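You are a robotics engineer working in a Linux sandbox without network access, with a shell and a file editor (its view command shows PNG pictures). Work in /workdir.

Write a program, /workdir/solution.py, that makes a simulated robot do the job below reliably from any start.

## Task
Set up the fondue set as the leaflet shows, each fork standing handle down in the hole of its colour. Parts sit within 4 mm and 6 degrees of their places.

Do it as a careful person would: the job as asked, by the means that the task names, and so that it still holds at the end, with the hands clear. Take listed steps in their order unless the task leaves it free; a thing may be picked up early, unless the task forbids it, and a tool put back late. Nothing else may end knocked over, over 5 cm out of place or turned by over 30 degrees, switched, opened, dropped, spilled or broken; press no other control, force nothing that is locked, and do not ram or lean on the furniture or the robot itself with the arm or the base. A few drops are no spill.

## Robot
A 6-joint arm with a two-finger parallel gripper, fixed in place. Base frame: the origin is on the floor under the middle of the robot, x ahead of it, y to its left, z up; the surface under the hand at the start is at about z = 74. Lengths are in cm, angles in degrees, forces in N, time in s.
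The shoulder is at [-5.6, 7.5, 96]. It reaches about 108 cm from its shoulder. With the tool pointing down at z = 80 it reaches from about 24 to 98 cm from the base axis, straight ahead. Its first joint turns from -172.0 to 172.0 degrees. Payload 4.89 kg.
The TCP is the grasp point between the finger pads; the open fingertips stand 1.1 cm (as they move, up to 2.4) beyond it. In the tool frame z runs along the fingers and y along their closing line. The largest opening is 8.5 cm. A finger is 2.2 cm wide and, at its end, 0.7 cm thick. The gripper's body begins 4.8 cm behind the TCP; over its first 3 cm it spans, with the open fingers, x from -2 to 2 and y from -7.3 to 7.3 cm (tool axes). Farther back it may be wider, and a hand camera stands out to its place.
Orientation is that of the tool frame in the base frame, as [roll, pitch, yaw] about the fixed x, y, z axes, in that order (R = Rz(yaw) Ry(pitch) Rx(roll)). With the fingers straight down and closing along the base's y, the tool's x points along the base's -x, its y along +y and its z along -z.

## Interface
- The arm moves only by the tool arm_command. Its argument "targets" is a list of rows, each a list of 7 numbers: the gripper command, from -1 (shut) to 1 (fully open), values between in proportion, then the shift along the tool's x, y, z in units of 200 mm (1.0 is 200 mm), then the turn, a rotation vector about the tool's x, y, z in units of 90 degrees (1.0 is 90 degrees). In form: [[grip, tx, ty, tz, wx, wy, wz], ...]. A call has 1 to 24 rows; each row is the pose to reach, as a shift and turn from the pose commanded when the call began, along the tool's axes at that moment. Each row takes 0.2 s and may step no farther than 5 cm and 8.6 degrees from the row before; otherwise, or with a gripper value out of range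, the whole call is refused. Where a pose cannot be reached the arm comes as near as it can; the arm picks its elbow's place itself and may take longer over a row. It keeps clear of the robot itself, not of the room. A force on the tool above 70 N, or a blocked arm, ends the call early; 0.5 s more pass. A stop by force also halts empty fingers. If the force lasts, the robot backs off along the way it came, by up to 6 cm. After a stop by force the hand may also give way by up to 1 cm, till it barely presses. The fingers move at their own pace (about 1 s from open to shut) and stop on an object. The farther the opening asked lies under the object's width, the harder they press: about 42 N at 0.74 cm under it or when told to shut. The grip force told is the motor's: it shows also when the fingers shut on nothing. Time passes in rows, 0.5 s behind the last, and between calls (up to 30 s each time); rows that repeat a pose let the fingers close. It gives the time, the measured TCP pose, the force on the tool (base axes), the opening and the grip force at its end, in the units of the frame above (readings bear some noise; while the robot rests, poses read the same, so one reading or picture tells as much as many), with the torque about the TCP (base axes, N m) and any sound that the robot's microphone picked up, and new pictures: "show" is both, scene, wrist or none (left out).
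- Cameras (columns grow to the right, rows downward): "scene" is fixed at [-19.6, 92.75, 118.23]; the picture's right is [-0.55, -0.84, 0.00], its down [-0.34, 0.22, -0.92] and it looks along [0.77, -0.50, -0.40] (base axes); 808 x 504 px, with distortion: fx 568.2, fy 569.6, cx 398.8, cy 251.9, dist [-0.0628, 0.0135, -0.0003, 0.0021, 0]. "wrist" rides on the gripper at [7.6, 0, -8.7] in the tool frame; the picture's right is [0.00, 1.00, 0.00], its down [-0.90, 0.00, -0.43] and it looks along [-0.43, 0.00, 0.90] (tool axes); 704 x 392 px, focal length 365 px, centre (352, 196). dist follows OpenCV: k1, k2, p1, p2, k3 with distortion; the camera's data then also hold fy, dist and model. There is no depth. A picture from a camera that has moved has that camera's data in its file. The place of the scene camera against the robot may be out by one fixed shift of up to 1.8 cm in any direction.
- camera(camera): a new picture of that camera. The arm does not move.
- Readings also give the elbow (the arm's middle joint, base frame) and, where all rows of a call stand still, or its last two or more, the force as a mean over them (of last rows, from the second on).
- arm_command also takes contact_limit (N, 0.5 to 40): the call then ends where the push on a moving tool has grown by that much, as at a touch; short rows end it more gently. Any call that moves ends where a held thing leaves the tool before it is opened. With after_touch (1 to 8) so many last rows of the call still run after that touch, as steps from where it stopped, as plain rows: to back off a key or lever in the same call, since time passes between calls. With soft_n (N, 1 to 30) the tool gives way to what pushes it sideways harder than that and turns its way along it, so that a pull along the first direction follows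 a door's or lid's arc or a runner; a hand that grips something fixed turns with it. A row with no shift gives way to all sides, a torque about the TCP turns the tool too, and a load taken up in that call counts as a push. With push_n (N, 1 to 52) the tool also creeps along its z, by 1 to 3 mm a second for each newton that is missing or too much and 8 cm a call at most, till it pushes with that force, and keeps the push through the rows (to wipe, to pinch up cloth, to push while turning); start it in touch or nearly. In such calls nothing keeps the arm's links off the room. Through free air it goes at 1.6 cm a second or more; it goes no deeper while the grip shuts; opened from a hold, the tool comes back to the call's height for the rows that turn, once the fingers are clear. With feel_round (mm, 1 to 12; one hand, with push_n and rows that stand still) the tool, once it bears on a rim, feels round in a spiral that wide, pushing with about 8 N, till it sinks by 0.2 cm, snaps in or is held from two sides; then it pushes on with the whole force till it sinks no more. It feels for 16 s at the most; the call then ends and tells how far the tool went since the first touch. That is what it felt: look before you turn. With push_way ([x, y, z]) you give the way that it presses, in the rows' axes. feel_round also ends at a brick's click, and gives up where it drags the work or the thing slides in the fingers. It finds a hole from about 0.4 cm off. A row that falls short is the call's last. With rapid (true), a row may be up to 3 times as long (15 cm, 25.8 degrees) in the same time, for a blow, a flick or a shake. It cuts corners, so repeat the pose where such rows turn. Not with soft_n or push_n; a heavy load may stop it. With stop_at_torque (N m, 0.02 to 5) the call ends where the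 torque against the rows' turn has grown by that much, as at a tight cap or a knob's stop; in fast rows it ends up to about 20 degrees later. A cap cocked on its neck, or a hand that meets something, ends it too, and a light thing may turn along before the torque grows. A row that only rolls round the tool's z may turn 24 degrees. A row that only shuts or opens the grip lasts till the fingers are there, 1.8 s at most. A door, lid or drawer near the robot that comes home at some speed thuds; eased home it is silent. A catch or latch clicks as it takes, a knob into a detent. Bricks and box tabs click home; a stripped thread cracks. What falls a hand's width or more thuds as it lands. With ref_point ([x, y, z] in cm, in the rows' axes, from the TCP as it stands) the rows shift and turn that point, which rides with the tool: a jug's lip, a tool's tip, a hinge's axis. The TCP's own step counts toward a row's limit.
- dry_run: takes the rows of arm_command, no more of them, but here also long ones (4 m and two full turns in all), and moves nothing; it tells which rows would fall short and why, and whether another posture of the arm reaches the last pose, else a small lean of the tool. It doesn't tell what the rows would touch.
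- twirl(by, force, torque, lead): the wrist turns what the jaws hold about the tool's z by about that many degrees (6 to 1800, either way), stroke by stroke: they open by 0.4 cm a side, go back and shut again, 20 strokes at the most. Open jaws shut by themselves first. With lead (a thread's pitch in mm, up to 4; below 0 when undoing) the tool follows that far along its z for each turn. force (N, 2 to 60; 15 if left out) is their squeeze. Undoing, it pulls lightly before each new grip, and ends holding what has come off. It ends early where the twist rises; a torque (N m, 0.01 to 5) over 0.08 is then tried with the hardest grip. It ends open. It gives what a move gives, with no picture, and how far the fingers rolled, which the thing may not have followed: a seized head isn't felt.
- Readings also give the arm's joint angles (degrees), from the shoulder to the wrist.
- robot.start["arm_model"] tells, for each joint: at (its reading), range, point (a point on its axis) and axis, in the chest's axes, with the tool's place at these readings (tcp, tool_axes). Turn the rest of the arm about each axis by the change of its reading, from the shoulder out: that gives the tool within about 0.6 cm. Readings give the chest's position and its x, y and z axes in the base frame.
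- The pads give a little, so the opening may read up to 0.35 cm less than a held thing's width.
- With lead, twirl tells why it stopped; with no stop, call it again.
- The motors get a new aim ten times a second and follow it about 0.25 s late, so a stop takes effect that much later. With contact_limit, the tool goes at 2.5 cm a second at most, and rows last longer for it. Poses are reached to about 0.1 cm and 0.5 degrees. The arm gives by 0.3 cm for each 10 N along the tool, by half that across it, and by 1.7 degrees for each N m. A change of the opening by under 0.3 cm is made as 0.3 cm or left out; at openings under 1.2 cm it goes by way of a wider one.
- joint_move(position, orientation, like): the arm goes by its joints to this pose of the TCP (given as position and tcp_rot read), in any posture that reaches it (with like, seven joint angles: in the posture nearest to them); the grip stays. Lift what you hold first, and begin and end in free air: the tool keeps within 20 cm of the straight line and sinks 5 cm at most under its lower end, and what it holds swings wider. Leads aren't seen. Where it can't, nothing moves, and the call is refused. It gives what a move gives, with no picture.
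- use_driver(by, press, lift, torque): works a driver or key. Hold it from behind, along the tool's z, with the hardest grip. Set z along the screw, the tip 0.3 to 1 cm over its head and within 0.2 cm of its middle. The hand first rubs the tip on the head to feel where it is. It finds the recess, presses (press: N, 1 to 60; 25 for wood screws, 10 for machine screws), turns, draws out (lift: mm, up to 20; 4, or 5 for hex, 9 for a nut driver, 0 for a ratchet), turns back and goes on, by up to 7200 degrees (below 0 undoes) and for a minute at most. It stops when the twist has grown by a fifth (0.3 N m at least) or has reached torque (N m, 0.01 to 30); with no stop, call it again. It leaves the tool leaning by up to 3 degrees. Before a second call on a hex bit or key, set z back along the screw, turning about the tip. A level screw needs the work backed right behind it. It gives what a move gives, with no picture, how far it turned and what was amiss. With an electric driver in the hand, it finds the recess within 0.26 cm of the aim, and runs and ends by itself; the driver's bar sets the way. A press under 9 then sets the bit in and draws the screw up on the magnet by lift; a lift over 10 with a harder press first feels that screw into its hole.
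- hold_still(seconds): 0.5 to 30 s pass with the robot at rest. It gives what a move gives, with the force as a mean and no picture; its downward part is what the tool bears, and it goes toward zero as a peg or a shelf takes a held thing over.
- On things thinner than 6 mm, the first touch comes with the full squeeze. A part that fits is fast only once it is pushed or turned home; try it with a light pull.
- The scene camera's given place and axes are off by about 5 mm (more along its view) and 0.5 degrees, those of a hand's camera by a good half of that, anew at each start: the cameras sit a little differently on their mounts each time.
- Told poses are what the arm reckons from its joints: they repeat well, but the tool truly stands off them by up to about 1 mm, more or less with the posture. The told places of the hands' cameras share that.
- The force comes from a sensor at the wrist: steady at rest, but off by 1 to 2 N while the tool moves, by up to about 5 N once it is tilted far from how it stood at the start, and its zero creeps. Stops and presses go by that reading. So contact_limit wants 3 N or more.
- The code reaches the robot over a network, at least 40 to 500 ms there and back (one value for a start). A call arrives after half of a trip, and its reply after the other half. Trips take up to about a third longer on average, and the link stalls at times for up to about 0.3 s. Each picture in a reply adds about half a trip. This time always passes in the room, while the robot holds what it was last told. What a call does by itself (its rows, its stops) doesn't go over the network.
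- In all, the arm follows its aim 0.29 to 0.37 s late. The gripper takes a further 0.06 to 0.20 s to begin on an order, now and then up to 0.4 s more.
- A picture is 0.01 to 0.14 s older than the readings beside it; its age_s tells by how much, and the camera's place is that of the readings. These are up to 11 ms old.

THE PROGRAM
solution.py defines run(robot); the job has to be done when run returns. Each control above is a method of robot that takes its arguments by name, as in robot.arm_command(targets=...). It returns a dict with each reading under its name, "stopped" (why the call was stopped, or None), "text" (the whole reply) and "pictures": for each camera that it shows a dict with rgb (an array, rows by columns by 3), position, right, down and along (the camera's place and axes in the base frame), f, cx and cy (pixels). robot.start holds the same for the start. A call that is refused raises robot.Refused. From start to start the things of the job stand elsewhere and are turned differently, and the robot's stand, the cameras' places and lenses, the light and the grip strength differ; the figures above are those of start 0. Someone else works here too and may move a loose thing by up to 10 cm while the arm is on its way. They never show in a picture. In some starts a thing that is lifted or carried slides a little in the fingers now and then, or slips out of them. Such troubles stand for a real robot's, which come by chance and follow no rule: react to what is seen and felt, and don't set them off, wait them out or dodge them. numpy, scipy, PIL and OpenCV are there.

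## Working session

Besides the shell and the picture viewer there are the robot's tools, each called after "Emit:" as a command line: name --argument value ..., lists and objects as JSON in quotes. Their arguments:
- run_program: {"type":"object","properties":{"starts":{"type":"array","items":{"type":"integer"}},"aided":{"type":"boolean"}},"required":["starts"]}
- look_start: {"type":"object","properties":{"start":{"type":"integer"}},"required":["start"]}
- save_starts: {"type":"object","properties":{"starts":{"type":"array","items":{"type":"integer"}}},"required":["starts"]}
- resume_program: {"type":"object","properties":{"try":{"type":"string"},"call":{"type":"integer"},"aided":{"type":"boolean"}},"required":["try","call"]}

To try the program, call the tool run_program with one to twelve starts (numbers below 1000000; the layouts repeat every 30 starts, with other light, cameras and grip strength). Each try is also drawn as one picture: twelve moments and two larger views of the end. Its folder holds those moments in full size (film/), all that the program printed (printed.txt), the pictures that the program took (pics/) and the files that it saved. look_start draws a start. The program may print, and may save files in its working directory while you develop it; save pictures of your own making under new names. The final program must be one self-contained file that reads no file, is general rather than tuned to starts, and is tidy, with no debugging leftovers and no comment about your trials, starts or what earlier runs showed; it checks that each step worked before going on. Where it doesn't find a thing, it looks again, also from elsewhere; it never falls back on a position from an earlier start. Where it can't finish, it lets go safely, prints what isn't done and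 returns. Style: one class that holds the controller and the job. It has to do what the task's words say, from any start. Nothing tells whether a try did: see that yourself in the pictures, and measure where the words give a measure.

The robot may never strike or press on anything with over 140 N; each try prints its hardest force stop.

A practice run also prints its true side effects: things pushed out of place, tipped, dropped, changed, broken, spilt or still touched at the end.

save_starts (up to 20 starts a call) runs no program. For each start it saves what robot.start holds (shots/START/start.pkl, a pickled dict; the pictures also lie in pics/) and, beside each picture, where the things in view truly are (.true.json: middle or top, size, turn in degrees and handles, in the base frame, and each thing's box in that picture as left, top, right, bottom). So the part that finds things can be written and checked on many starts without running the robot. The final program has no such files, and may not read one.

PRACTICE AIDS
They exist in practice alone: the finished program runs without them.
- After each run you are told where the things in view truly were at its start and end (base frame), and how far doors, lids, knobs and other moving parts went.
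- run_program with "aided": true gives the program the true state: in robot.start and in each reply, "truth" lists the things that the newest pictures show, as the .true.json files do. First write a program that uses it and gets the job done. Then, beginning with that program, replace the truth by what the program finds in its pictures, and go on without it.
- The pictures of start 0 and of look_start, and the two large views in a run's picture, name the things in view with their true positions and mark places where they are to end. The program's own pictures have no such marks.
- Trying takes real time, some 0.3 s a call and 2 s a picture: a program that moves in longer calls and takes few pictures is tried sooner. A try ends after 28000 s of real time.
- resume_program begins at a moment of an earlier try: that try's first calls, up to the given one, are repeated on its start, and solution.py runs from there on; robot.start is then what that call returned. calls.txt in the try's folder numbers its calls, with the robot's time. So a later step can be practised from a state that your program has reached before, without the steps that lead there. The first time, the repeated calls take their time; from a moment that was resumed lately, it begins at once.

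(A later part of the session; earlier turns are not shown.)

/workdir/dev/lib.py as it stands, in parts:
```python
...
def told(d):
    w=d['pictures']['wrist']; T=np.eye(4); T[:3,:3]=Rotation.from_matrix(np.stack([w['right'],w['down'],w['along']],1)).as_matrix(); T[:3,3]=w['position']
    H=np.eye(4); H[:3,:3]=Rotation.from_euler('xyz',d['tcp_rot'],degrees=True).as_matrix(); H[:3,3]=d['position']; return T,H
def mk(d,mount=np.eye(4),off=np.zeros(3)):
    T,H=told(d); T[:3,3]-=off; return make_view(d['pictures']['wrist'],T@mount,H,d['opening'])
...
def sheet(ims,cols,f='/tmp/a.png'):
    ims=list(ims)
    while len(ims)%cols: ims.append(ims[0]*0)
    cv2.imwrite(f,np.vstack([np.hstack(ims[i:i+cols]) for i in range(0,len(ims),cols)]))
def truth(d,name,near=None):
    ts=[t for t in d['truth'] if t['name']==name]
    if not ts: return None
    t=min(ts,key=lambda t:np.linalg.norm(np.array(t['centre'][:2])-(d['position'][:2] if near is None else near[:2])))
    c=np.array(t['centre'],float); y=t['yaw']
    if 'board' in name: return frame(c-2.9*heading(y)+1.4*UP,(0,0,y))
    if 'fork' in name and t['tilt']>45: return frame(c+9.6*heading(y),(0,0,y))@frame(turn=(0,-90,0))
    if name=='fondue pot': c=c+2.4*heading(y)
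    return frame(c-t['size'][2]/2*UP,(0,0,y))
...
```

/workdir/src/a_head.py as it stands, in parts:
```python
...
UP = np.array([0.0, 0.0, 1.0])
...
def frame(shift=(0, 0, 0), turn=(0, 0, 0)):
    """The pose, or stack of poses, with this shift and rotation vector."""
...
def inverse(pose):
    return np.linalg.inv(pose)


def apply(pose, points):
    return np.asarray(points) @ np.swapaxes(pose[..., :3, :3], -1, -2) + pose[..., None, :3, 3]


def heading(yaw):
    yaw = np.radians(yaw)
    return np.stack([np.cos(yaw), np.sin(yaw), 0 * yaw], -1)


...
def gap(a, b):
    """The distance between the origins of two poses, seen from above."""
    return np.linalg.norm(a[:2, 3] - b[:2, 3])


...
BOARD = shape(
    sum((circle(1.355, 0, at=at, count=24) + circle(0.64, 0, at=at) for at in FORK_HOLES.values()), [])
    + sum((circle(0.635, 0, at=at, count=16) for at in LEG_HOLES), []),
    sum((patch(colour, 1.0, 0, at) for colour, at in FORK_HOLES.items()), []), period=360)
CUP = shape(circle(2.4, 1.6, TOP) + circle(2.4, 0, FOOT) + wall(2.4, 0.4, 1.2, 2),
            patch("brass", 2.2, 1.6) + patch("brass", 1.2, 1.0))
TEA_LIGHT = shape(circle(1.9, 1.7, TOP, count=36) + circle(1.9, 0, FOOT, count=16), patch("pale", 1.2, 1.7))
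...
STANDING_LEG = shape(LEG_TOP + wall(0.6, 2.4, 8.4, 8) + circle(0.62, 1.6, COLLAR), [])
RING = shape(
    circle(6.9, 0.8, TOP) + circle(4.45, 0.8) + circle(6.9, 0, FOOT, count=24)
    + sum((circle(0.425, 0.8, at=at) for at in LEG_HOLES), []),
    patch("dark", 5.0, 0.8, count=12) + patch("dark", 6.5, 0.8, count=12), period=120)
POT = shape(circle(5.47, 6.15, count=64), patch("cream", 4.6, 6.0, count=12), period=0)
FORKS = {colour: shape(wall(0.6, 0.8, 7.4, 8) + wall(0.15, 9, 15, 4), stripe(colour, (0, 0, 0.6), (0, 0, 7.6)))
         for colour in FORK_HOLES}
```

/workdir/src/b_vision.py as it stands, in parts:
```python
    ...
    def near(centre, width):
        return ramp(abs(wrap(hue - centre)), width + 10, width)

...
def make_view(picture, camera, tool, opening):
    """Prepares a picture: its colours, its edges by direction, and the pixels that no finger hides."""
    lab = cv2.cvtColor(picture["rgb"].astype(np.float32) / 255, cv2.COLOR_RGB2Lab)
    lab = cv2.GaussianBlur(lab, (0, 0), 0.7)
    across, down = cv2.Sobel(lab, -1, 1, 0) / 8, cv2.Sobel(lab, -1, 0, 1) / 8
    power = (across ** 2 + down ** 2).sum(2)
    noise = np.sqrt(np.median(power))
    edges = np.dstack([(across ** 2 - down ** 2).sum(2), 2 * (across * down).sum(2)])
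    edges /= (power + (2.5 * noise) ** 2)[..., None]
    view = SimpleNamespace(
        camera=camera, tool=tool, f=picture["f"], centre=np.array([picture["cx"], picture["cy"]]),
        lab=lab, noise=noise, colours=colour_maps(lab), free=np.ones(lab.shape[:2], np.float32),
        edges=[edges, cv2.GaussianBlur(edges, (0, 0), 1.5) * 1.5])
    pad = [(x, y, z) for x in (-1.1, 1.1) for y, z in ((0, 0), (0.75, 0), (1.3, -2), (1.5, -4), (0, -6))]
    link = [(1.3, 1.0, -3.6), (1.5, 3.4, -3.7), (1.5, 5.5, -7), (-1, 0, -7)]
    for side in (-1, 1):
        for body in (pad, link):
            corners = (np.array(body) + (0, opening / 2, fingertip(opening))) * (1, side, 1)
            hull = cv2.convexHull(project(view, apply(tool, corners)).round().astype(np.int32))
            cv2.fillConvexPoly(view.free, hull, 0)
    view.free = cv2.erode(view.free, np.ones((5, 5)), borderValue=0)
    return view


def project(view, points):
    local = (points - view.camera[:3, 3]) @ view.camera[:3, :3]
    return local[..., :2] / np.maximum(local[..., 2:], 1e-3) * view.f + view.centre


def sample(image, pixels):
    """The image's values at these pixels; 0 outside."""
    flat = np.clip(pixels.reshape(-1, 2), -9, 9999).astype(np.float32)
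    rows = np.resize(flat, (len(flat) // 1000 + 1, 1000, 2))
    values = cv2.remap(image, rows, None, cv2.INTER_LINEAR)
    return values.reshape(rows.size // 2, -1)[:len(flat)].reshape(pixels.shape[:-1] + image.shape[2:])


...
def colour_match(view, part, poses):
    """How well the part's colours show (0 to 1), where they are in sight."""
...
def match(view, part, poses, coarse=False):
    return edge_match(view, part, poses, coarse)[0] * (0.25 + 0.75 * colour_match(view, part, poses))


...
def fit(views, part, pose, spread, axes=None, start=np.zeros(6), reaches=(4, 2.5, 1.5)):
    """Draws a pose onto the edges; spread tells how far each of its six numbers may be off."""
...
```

View /tmp/a.png

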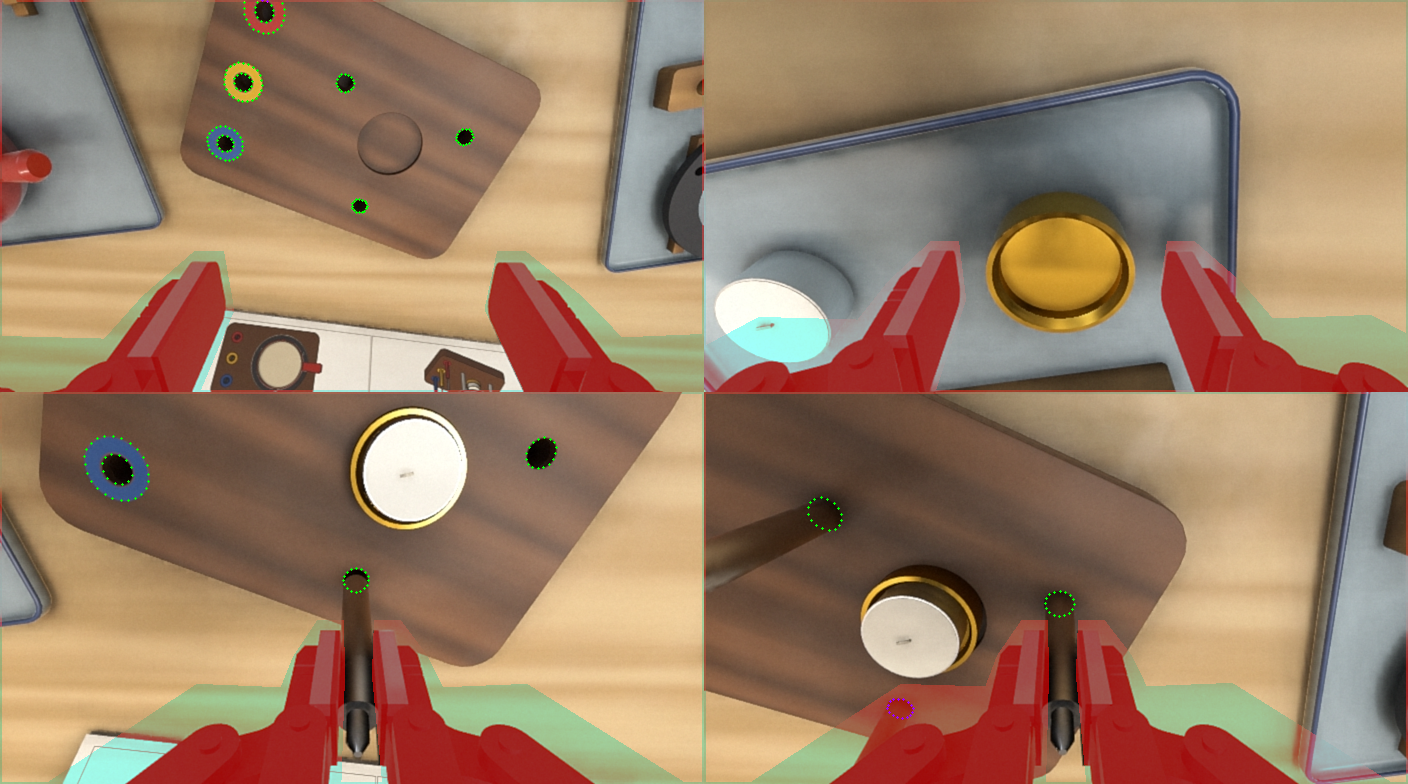

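```bash
cd /workdir; sed -i 's/link = \[(1.3, 1.0, -3.6), (1.5, 3.4, -3.7), (1.5, 5.5, -7), (-1, 0, -7)\]/link = [(1.3, 1.0, -3.7), (1.3, 3.0, -4.3), (1.3, 4.0, -7), (-1, 0, -7)]/' src/b_vision.py
sed -i 's/c-2.9\*heading(y)+1.4/c-3.0*heading(y)+1.4/' dev/lib.py
cat >> src/b_vision.py <<'E'


def detect(view, part, rest, near=None, radius=60, count=4):
    """The likeliest places of a part in one picture, each with its match, best first.

    rest is the pose that the part would have at x = y = 0 and yaw 0.
    """
    middle = view.camera[:2, 3] if near is None else near[:2]
    key = part.colours[0][1].mean(0) if part.colours else np.zeros(3)
    key = apply(rest, key)[0]
    distance = view.camera[2, 3] - key[2]
    ticks = np.arange(-radius, radius, 2.5 * distance / view.f)
    spots = np.stack(np.meshgrid(ticks, ticks, key[2]), -1).reshape(-1, 3)
    spots = spots[np.hypot(*spots.T[:2]) < radius] + (*middle, 0)
    spots = spots[sample(view.free, project(view, spots)) > 0.5]
    turn = frame(-key) @ rest
    if part.colours:
        colour, points = part.colours[0]
        offsets = apply(turn, points) if rest[2, 2] > 0.5 else np.zeros((1, 3))
        spots = spots[sample(view.colours[colour], project(view, spots[:, None] + offsets)).mean(1) > 0.45]
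    period = part.period if rest[2, 2] > 0.5 else 360
    yaws = np.arange(0, period, 4.0) if period else np.zeros(1)
    found = []
    for some in np.array_split(spots, len(spots) * len(yaws) // 20000 + 1):
        poses = (frame(some[:, None], yaws[:, None] * UP) @ turn).reshape(-1, 4, 4)
        poses = poses[colour_match(view, part, poses) > 0.45]
        if len(poses):
            found.append((match(view, part, poses, coarse=True), poses))
    if not found:
        return []
    merit, poses = map(np.concatenate, zip(*found))
    results = []
    while len(results) < count and merit.max() > 0.15:
        best = poses[merit.argmax()]
        merit[np.linalg.norm(poses[:, :2, 3] - best[:2, 3], axis=1) < 1.5] = 0
        best = fit([view], part, best, np.array([0.3, 0.3, 0.2, 0.1, 0.1, 3]), frame(best[:3, 3]))
        results.append((float(match(view, part, best)), best))
    return sorted(results, key=lambda result: -result[0])
E
cat > dev/t2.py <<'E'
exec(open('dev/lib.py').read())
C=pickle.load(open('dev/cal.pkl','rb'))
LIE=frame((0,0,76.0),(0,-90,0))
PARTS={'fondue board':(BOARD,76.8),'candle cup':(CUP,74.4),'tea light':(TEA_LIGHT,74.4),'stand leg':(STANDING_LEG,74.4),'pot ring':(RING,75.3),'fondue pot':(POT,74.4),**{c+' fondue fork':(FORKS[c],None) for c in FORKS}}
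names=[n for n in PARTS if any(a in n for a in sys.argv[1].split(','))]
for f in list(C)[:int(sys.argv[2])]:
    L=pickle.load(open(f,'rb')); m,off,B=C[f]; dz=B[2,3]-76.8
    for n in names:
        part,z=PARTS[n]; rest=frame((0,0,dz))@(LIE if z is None else frame((0,0,z))); o=f[9:16]+' %-8s'%n[:8]
        for d in L:
            if d['tag']=='wide' or (d['tag'].startswith('look') and (n in d['tag'] or n=='stand leg' and 'leg2' in d['tag'])):
                v=mk(d,m,off); t=time.time(); R=detect(v,part,rest,radius=45 if d['tag']=='wide' else 25); o+=' | '+d['tag'][:5]+' %.1fs'%(time.time()-t)
                for q,p in R:
                    T=truth(d,n,p[:3,3]); e=99 if T is None else gap(T,p); o+=' %.2f'%q+('(%.2f)'%e if e<1 else '')
        print(o)
E
python dev/t2.py board,cup,tea,leg,ring,"fondue pot",fork 3
```

```text
start11 fondue b | wide 0.1s 0.97(0.15) 0.38 0.21
start11 candle c | wide 0.1s 0.92(0.20) 0.41 0.38 | look1 0.1s 0.74(0.12) 0.28 | look2 0.1s 0.97(0.10) 0.24
start11 tea ligh | wide 0.3s 0.89(0.25) 0.39 0.36 0.33 | look1 0.4s 0.89(0.14) 0.31 0.24 0.22 | look2 0.4s 0.94(0.13) 0.27 0.25 0.18
start11 stand le | wide 0.6s 0.73(0.12) 0.73(0.11) 0.68(0.14) 0.53 | look1 0.6s 0.79(0.24) 0.75(0.24) 0.74(0.15) 0.38 | look2 0.7s 0.76(0.13) 0.60(0.09) 0.29 0.28
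start11 pot ring | wide 1.9s 0.87(0.10) 0.27 0.24 0.20 | look1 1.2s 0.87(0.15) 0.16 0.15 0.14 | look2 2.4s 0.88(0.19) 0.22 0.19 0.13
start11 fondue p | wide 0.5s 0.94(0.15) 0.35 0.32 0.31 | look1 0.3s 0.92(0.16) 0.33 0.26 0.21 | look2 0.4s 0.97(0.20) 0.28 0.24 0.18
start11 blue fon | wide 0.2s 0.40 0.30 0.26 0.23 | look1 0.2s 0.89(0.23) 0.81 0.60 0.59 | look2 0.3s 0.98 0.98 0.95(0.28) 0.92
start11 yellow f | wide 0.3s 0.93(0.26) 0.65 0.54 0.53 | look1 0.2s 0.89(0.15) 0.79 0.73 0.59 | look2 0.2s 0.99 0.99 0.94(0.20) 0.83
start11 red fond | wide 0.4s 0.93(0.24) 0.60 0.59 0.55 | look1 0.2s 0.87(0.05) 0.77 0.64 0.56 | look2 0.2s 0.99 0.99 0.91 0.80(0.19)
start12 fondue b | wide 0.2s 0.97(0.10) 0.30 0.22 0.17
start12 candle c | wide 0.1s 0.94(0.35) 0.54 0.17 | look1 0.1s 0.83(0.05) 0.12 | look2 0.1s 0.97(0.10) 0.31
start12 tea ligh | wide 0.3s 0.87(0.25) 0.36 0.32 0.26 | look1 0.4s 0.90(0.15) 0.32 0.32 0.30 | look2 0.4s 0.92(0.15) 0.29 0.20 0.20
start12 stand le | wide 0.7s 0.67(0.02) 0.66(0.06) 0.64(0.04) 0.41 | look1 0.6s 0.82(0.10) 0.78(0.13) 0.75(0.02) 0.49 | look2 0.7s 0.76(0.02) 0.63(0.10) 0.26 0.22
start12 pot ring | wide 5.0s 0.83(0.10) 0.29 0.22 0.21 | look1 1.2s 0.89(0.05) 0.16 0.15 0.14 | look2 2.0s 0.85(0.06) 0.22 0.15 0.12
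start12 fondue p | wide 0.6s 0.93(0.22) 0.40 0.39 0.39 | look1 0.4s 0.97(0.04) 0.40 0.29 0.25 | look2 0.4s 0.96(0.08) 0.31 0.30 0.23
start12 blue fon | wide 0.2s 0.90(0.45) 0.69 0.59 0.51 | look1 0.2s 0.69(0.22) 0.65 0.57 0.51 | look2 0.2s 0.99 0.97 0.89(0.20) 0.87
start12 yellow f | wide 0.4s 0.89(0.37) 0.65 0.59 0.59 | look1 0.2s 0.77(0.20) 0.60 0.58 0.49 | look2 0.2s 0.99 0.99 0.89(0.22) 0.88
start12 red fond | wide 0.4s 0.87(0.34) 0.70 0.57 0.52 | look1 0.2s 0.77(0.14) 0.62 0.49 0.45 | look2 0.2s 0.99 0.99 0.92(0.15) 0.87
start13 fondue b | wide 0.1s 0.97(0.11) 0.32(0.95) 0.21
start13 candle c | wide 0.2s 0.94(0.47) 0.57 0.35 0.27 | look1 0.1s 0.65(0.22) | look2 0.1s 0.97(0.18) 0.34
start13 tea ligh | wide 0.3s 0.88(0.44) 0.36 0.31 0.28 | look1 0.3s 0.87(0.22) 0.34 0.32 0.30 | look2 0.4s 0.93(0.15) 0.27 0.23 0.22
start13 stand le | wide 0.6s 0.71(0.35) 0.69(0.38) 0.65(0.50) 0.41 | look1 0.5s 0.79(0.30) 0.77(0.27) 0.77(0.17) 0.41 | look2 0.6s 0.75(0.27) 0.65(0.18) 0.39 0.27
start13 pot ring | wide 1.8s 0.86(0.43) 0.30 0.24 0.23 | look1 1.6s 0.89(0.19) 0.17 0.14 0.12 | look2 1.4s 0.87(0.20) 0.21 0.15 0.13
start13 fondue p | wide 0.8s 0.97(0.18) 0.37 0.31 0.30 | look1 0.5s 0.94(0.03) 0.38 0.37 0.28 | look2 0.5s 0.99(0.05) 0.31 0.30 0.29
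start13 blue fon | wide 0.2s 0.86(0.40) 0.61 0.58 0.56 | look1 0.2s 0.81(0.10) 0.63 0.56 0.51 | look2 0.2s 0.99 0.98 0.91(0.35) 0.84
start13 yellow f | wide 0.3s 0.84(0.46) 0.66 0.61 0.49 | look1 0.2s 0.84(0.35) 0.64 0.63 0.49 | look2 0.2s 0.99 0.99 0.94(0.31) 0.91
start13 red fond | wide 0.5s 0.88(0.27) 0.62 0.59 0.56 | look1 0.2s 0.79(0.29) 0.62 0.61 0.47 | look2 0.2s 0.99 0.95 0.89(0.23) 0.82
```

```bash
cd /workdir; cat > dev/t3.py <<'E'
exec(open('dev/lib.py').read())
C=pickle.load(open('dev/cal.pkl','rb')); f=list(C)[0]; L=pickle.load(open(f,'rb')); m,off,B=C[f]
def crop(i,x,y,w,h,sc): return cv2.resize(L[i]['pictures']['wrist']['rgb'][y:y+h,x:x+w,::-1],None,fx=sc,fy=sc,interpolation=cv2.INTER_CUBIC)
sheet([crop(74,380,0,225,200,3),crop(86,240,20,225,200,3),crop(87,240,100,225,200,3),crop(89,240,192,225,200,3),crop(91,240,192,225,200,3),crop(93,240,192,225,200,3)],3)
E
python dev/t3.py
```

```text
(no output)
```

View /tmp/a.png

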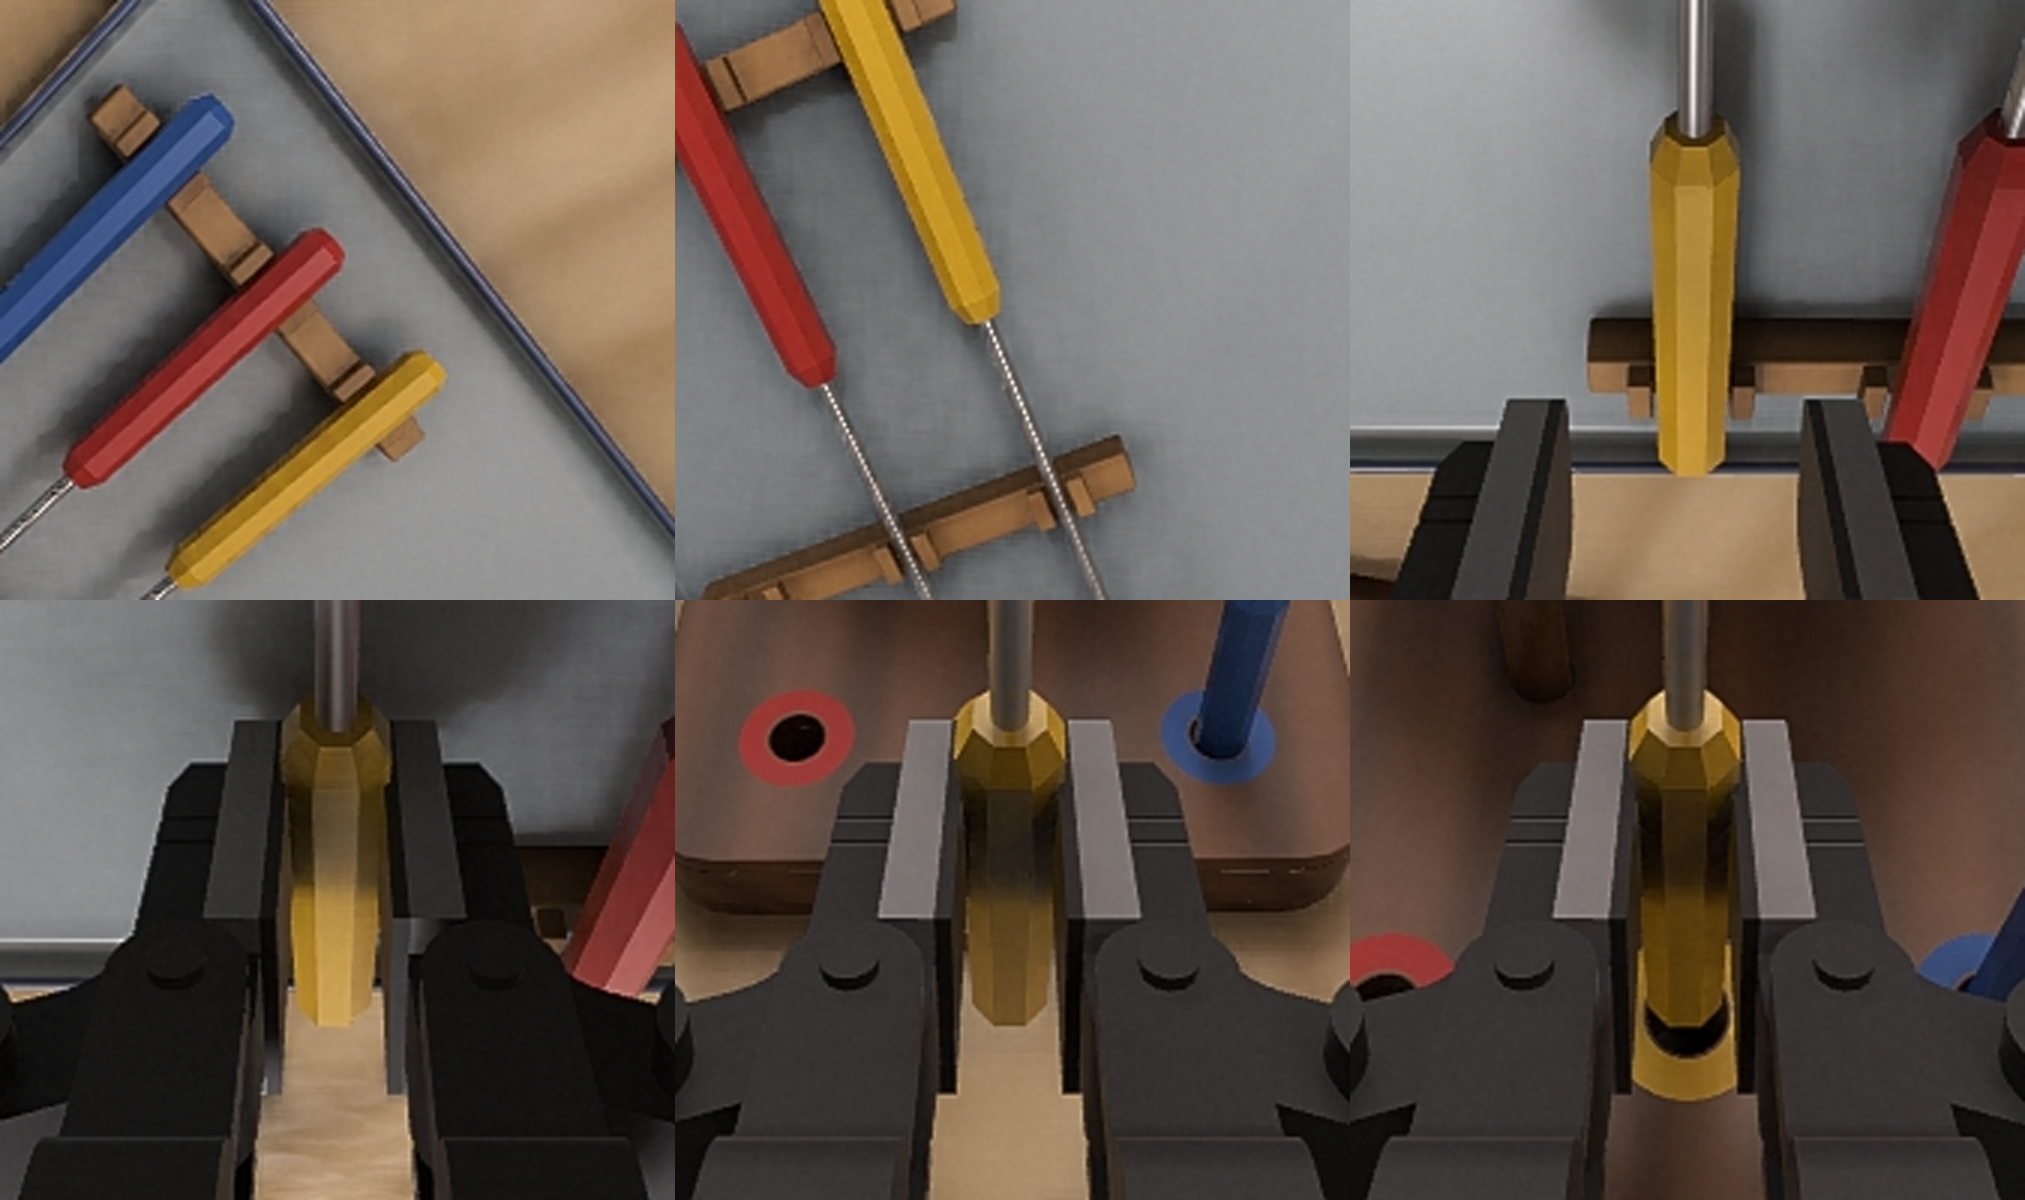

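```bash
cd /workdir; cat > dev/t4.py <<'E'
exec(open('dev/lib.py').read())
import json
P=[pickle.load(open(f'/workdir/shots/{s}/start.pkl','rb')) for s in range(30)]
print(np.array([p['chest position'] for p in P]).T, P[3]['arm_model'])
L=pickle.load(open('runs/008_start11/log.pkl','rb')); print(L[2]['tcp_rot'],L[2]['position'],{k:v for k,v in L[2]['pictures']['wrist'].items() if k!='rgb'})
M=np.array([inverse(told(d)[1])@told(d)[0] for d in L]); print(Rotation.from_matrix(M[:,:3,:3]).as_euler('zyx',degrees=True).std(0)*10)
print(L[32]['text'])
sys.path.insert(0,'dev')
def tool_R(yaw, tilt=0.0): return Rotation.from_euler('ZYX',[yaw,-tilt,0],degrees=True).as_matrix()@np.diag([-1.,1,-1])
def ik(p,R):
    a=R[:,2]; W=np.asarray(p)-24.2*a; x,y=W[0]-6,W[1]; rho=np.hypot(x,y)
    t=np.arctan2(y,x)-np.arcsin(13.4/rho); u=np.array([np.cos(t),np.sin(t),0]); n=np.array([-u[1],u[0],0])
    e=np.cross(n,a); s=np.linalg.norm(e); e/=s; W1=W+10*e
    return np.hypot((W1-[6,0,0])@u,W1[2]-96),np.degrees(np.arccos(a@n)),np.degrees(np.arctan2(-e@R[:,1],e@R[:,0])),W1[2]
for s in (2,6,8,16,20,0,18):
    T={t['name']:t for f in('scene','wrist') for t in json.load(open(f'shots/{s}/pics/000_{f}.true.json'))['things']}; b=T['fondue board']; a=b['yaw']
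    p=np.array([*b['centre'][:2],83])+8.8*heading(a)+5*heading(a+90)
    for tilt in (-45,-55,-65,-80):
        print(s,tilt,*['| %d: d %.1f j5 %3.0f j6 %4.0f z %.0f'%(o,*ik(p-1.5*tool_R(a+o,tilt)[:,2],tool_R(a+o,tilt))) for o in (0,-10,-20,-30)])
E
python dev/t4.py
```

```text
[[ 0.01  0.01  0.01 -0.    0.01  0.01 -0.    0.03 -0.    0.    0.02  0.01  0.    0.01 -0.02  0.02  0.02  0.01  0.01  0.    0.01  0.02 -0.01  0.    0.01  0.    0.01 -0.01  0.01  0.  ]
 [ 0.01  0.02 -0.01  0.01  0.02  0.01  0.    0.02  0.01  0.02 -0.01  0.   -0.    0.02 -0.01  0.01 -0.01  0.    0.01 -0.   -0.   -0.    0.01 -0.    0.    0.02 -0.    0.01 -0.    0.02]
 [95.99 96.02 95.99 96.   95.98 95.99 96.   96.   95.96 95.99 96.   95.97 96.   95.99 96.   96.01 96.02 96.01 96.   96.   96.   96.   96.01 95.98 96.   96.   95.98 95.99 96.02 96.  ]] {'at': [40.59, -8.79, 0.0, 105.82, 97.0, 90.01, 40.54], 'range': [[-170.0, 170.0], [-95.0, 112.0], [0.0, 0.0], [2.0, 164.0], [-66.0, 273.0], [-170.0, 170.0], [-175.0, 175.0]], 'point': [[6.0, 0.0, 0.0], [-2.98, 10.48, 0.0], [-2.98, 10.48, 0.0], [0.61, -3.69, 42.0], [30.16, 21.62, 37.21], [21.89, 31.26, 37.21], [29.49, 37.76, 27.2]], 'axis': [[0.0, 0.0, 1.0], [-0.6506, 0.7594, 0.0], [0.0, 0.0, 0.0], [-0.6506, 0.7594, 0.0], [0.6506, -0.7594, 0.0], [-0.7594, -0.6506, 0.0004], [-0.0002, -0.0004, -1.0]], 'slides': [False, False, False, False, False, False, False], 'tcp': [29.48, 37.76, 13.0], 'tool_axes': [[-1.0, -0.0008, 0.0002], [-0.0008, 1.0, -0.0004], [-0.0002, -0.0004, -1.0]]}
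[-180.0, -9.8, 135.1] [57.62, 52.19, 90.01] {'position': array([53.24, 56.48, 99.81]), 'right': array([0.71, 0.71, 0.  ]), 'down': array([ 0.68, -0.68,  0.27]), 'along': array([ 0.19, -0.19, -0.96]), 'f': 365.1, 'cx': 352.0, 'cy': 196.0, 'age_s': 0.04}
[0.41 0.39 0.65]
time: 120.8
position: [60.65, 57.85, 82.76]
tcp_rot: [179.8, 0.0, -135.1]
force: [-0.7, 0.1, 1.0]
torque: [0.03, -0.03, 0.01]
opening: 1.2
finger_force: 36.4
joint angles: [36.9, 50.4, 0.0, 63.9, 114.2, 89.8, -8.0]
elbow: [31.79, 20.2, 123.09]
joints allow a turn about the tool's z of: [180.0, -160.0]
chest position: [0.01, 0.0, 95.97]
chest axes: [[1.0, 0.0, 0.0], [0.0, 1.0, 0.0], [0.0, 0.0, 1.0]]
stopped in row 22: the force on the tool changed by as much as was asked; the commanded pose now lies on the row's line, as far along as the tool got
2 -45 | 0: d 75.1 j5  52 j6   52 z 105 | -10: d 71.4 j5  48 j6   63 z 104 | -20: d 67.7 j5  46 j6   76 z 103 | -30: d 64.2 j5  45 j6   90 z 101
2 -55 | 0: d 76.8 j5  45 j6   44 z 104 | -10: d 72.4 j5  40 j6   56 z 102 | -20: d 67.9 j5  37 j6   69 z 101 | -30: d 63.6 j5  35 j6   86 z 98
2 -65 | 0: d 78.9 j5  39 j6   35 z 101 | -10: d 73.9 j5  33 j6   45 z 100 | -20: d 68.6 j5  28 j6   60 z 98 | -30: d 63.4 j5  25 j6   80 z 95
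2 -80 | 0: d 83.1 j5  34 j6   15 z 97 | -10: d 78.0 j5  26 j6   21 z 97 | -20: d 72.0 j5  18 j6   33 z 96 | -30: d 64.5 j5  12 j6   60 z 92
6 -45 | 0: d 82.0 j5  59 j6   37 z 107 | -10: d 78.7 j5  54 j6   46 z 106 | -20: d 75.1 j5  50 j6   56 z 105 | -30: d 71.4 j5  47 j6   68 z 104
6 -55 | 0: d 84.6 j5  54 j6   31 z 105 | -10: d 80.8 j5  48 j6   39 z 104 | -20: d 76.6 j5  43 j6   48 z 103 | -30: d 72.1 j5  39 j6   61 z 102
6 -65 | 0: d 87.3 j5  50 j6   23 z 102 | -10: d 83.2 j5  44 j6   29 z 102 | -20: d 78.5 j5  37 j6   38 z 101 | -30: d 73.3 j5  31 j6   50 z 100
6 -80 | 0: d 91.4 j5  47 j6   10 z 97 | -10: d 87.3 j5  39 j6   13 z 97 | -20: d 82.7 j5  31 j6   17 z 97 | -30: d 77.3 j5  23 j6   25 z 96
8 -45 | 0: d 80.8 j5  65 j6   28 z 107 | -10: d 77.9 j5  60 j6   36 z 107 | -20: d 74.6 j5  55 j6   45 z 106 | -30: d 71.1 j5  51 j6   54 z 105
8 -55 | 0: d 83.8 j5  61 j6   23 z 105 | -10: d 80.5 j5  55 j6   29 z 105 | -20: d 76.8 j5  49 j6   37 z 104 | -30: d 72.6 j5  44 j6   46 z 103
8 -65 | 0: d 86.7 j5  58 j6   17 z 103 | -10: d 83.2 j5  52 j6   22 z 102 | -20: d 79.2 j5  45 j6   28 z 102 | -30: d 74.6 j5  38 j6   36 z 101
8 -80 | 0: d 90.8 j5  56 j6    7 z 97 | -10: d 87.4 j5  48 j6    9 z 97 | -20: d 83.3 j5  41 j6   12 z 97 | -30: d 78.8 j5  33 j6   16 z 97
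16 -45 | 0: d 72.4 j5  59 j6   37 z 107 | -10: d 69.1 j5  54 j6   46 z 106 | -20: d 65.5 j5  50 j6   56 z 105 | -30: d 61.8 j5  47 j6   67 z 104
16 -55 | 0: d 75.0 j5  54 j6   30 z 105 | -10: d 71.2 j5  49 j6   38 z 104 | -20: d 67.0 j5  44 j6   47 z 103 | -30: d 62.5 j5  39 j6   59 z 102
16 -65 | 0: d 77.7 j5  51 j6   22 z 102 | -10: d 73.6 j5  44 j6   29 z 102 | -20: d 68.9 j5  38 j6   37 z 101 | -30: d 63.8 j5  32 j6   48 z 100
16 -80 | 0: d 81.8 j5  48 j6    9 z 97 | -10: d 77.7 j5  40 j6   12 z 97 | -20: d 73.1 j5  32 j6   16 z 97 | -30: d 67.8 j5  24 j6   23 z 97
20 -45 | 0: d 70.4 j5  66 j6   26 z 108 | -10: d 67.6 j5  61 j6   33 z 107 | -20: d 64.4 j5  57 j6   41 z 107 | -30: d 60.9 j5  52 j6   50 z 106
20 -55 | 0: d 73.4 j5  63 j6   21 z 105 | -10: d 70.3 j5  57 j6   27 z 105 | -20: d 66.7 j5  52 j6   34 z 105 | -30: d 62.7 j5  46 j6   42 z 104
20 -65 | 0: d 76.4 j5  61 j6   15 z 103 | -10: d 73.1 j5  54 j6   20 z 102 | -20: d 69.2 j5  48 j6   25 z 102 | -30: d 64.8 j5  41 j6   32 z 102
20 -80 | 0: d 80.4 j5  59 j6    6 z 97 | -10: d 77.1 j5  52 j6    8 z 97 | -20: d 73.3 j5  44 j6   10 z 97 | -30: d 68.9 j5  37 j6   14 z 97
0 -45 | 0: d 72.7 j5  54 j6   46 z 106 | -10: d 69.1 j5  51 j6   55 z 105 | -20: d 65.4 j5  47 j6   67 z 104 | -30: d 61.7 j5  45 j6   80 z 102
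0 -55 | 0: d 74.8 j5  49 j6   38 z 104 | -10: d 70.6 j5  44 j6   47 z 103 | -20: d 66.1 j5  39 j6   59 z 102 | -30: d 61.6 j5  36 j6   74 z 100
0 -65 | 0: d 77.2 j5  44 j6   29 z 102 | -10: d 72.5 j5  38 j6   37 z 101 | -20: d 67.4 j5  32 j6   48 z 100 | -30: d 62.0 j5  27 j6   65 z 98
0 -80 | 0: d 81.3 j5  40 j6   12 z 97 | -10: d 76.7 j5  32 j6   16 z 97 | -20: d 71.4 j5  24 j6   23 z 97 | -30: d 65.1 j5  16 j6   37 z 95
18 -45 | 0: d 42.9 j5  48 j6   65 z 104 | -10: d 39.1 j5  46 j6   77 z 103 | -20: d 35.5 j5  45 j6   91 z 101 | -30: d 32.4 j5  46 j6  105 z 99
18 -55 | 0: d 43.5 j5  40 j6   56 z 102 | -10: d 38.8 j5  37 j6   69 z 101 | -20: d 34.5 j5  35 j6   85 z 99 | -30: d 30.9 j5  36 j6  102 z 96
18 -65 | 0: d 44.9 j5  34 j6   44 z 100 | -10: d 39.4 j5  29 j6   57 z 99 | -20: d 34.1 j5  26 j6   76 z 96 | -30: d 30.1 j5  25 j6   99 z 92
18 -80 | 0: d 48.8 j5  27 j6   20 z 97 | -10: d 43.0 j5  20 j6   29 z 96 | -20: d 35.9 j5  13 j6   49 z 94 | -30: d 30.5 j5  10 j6   95 z 87
```

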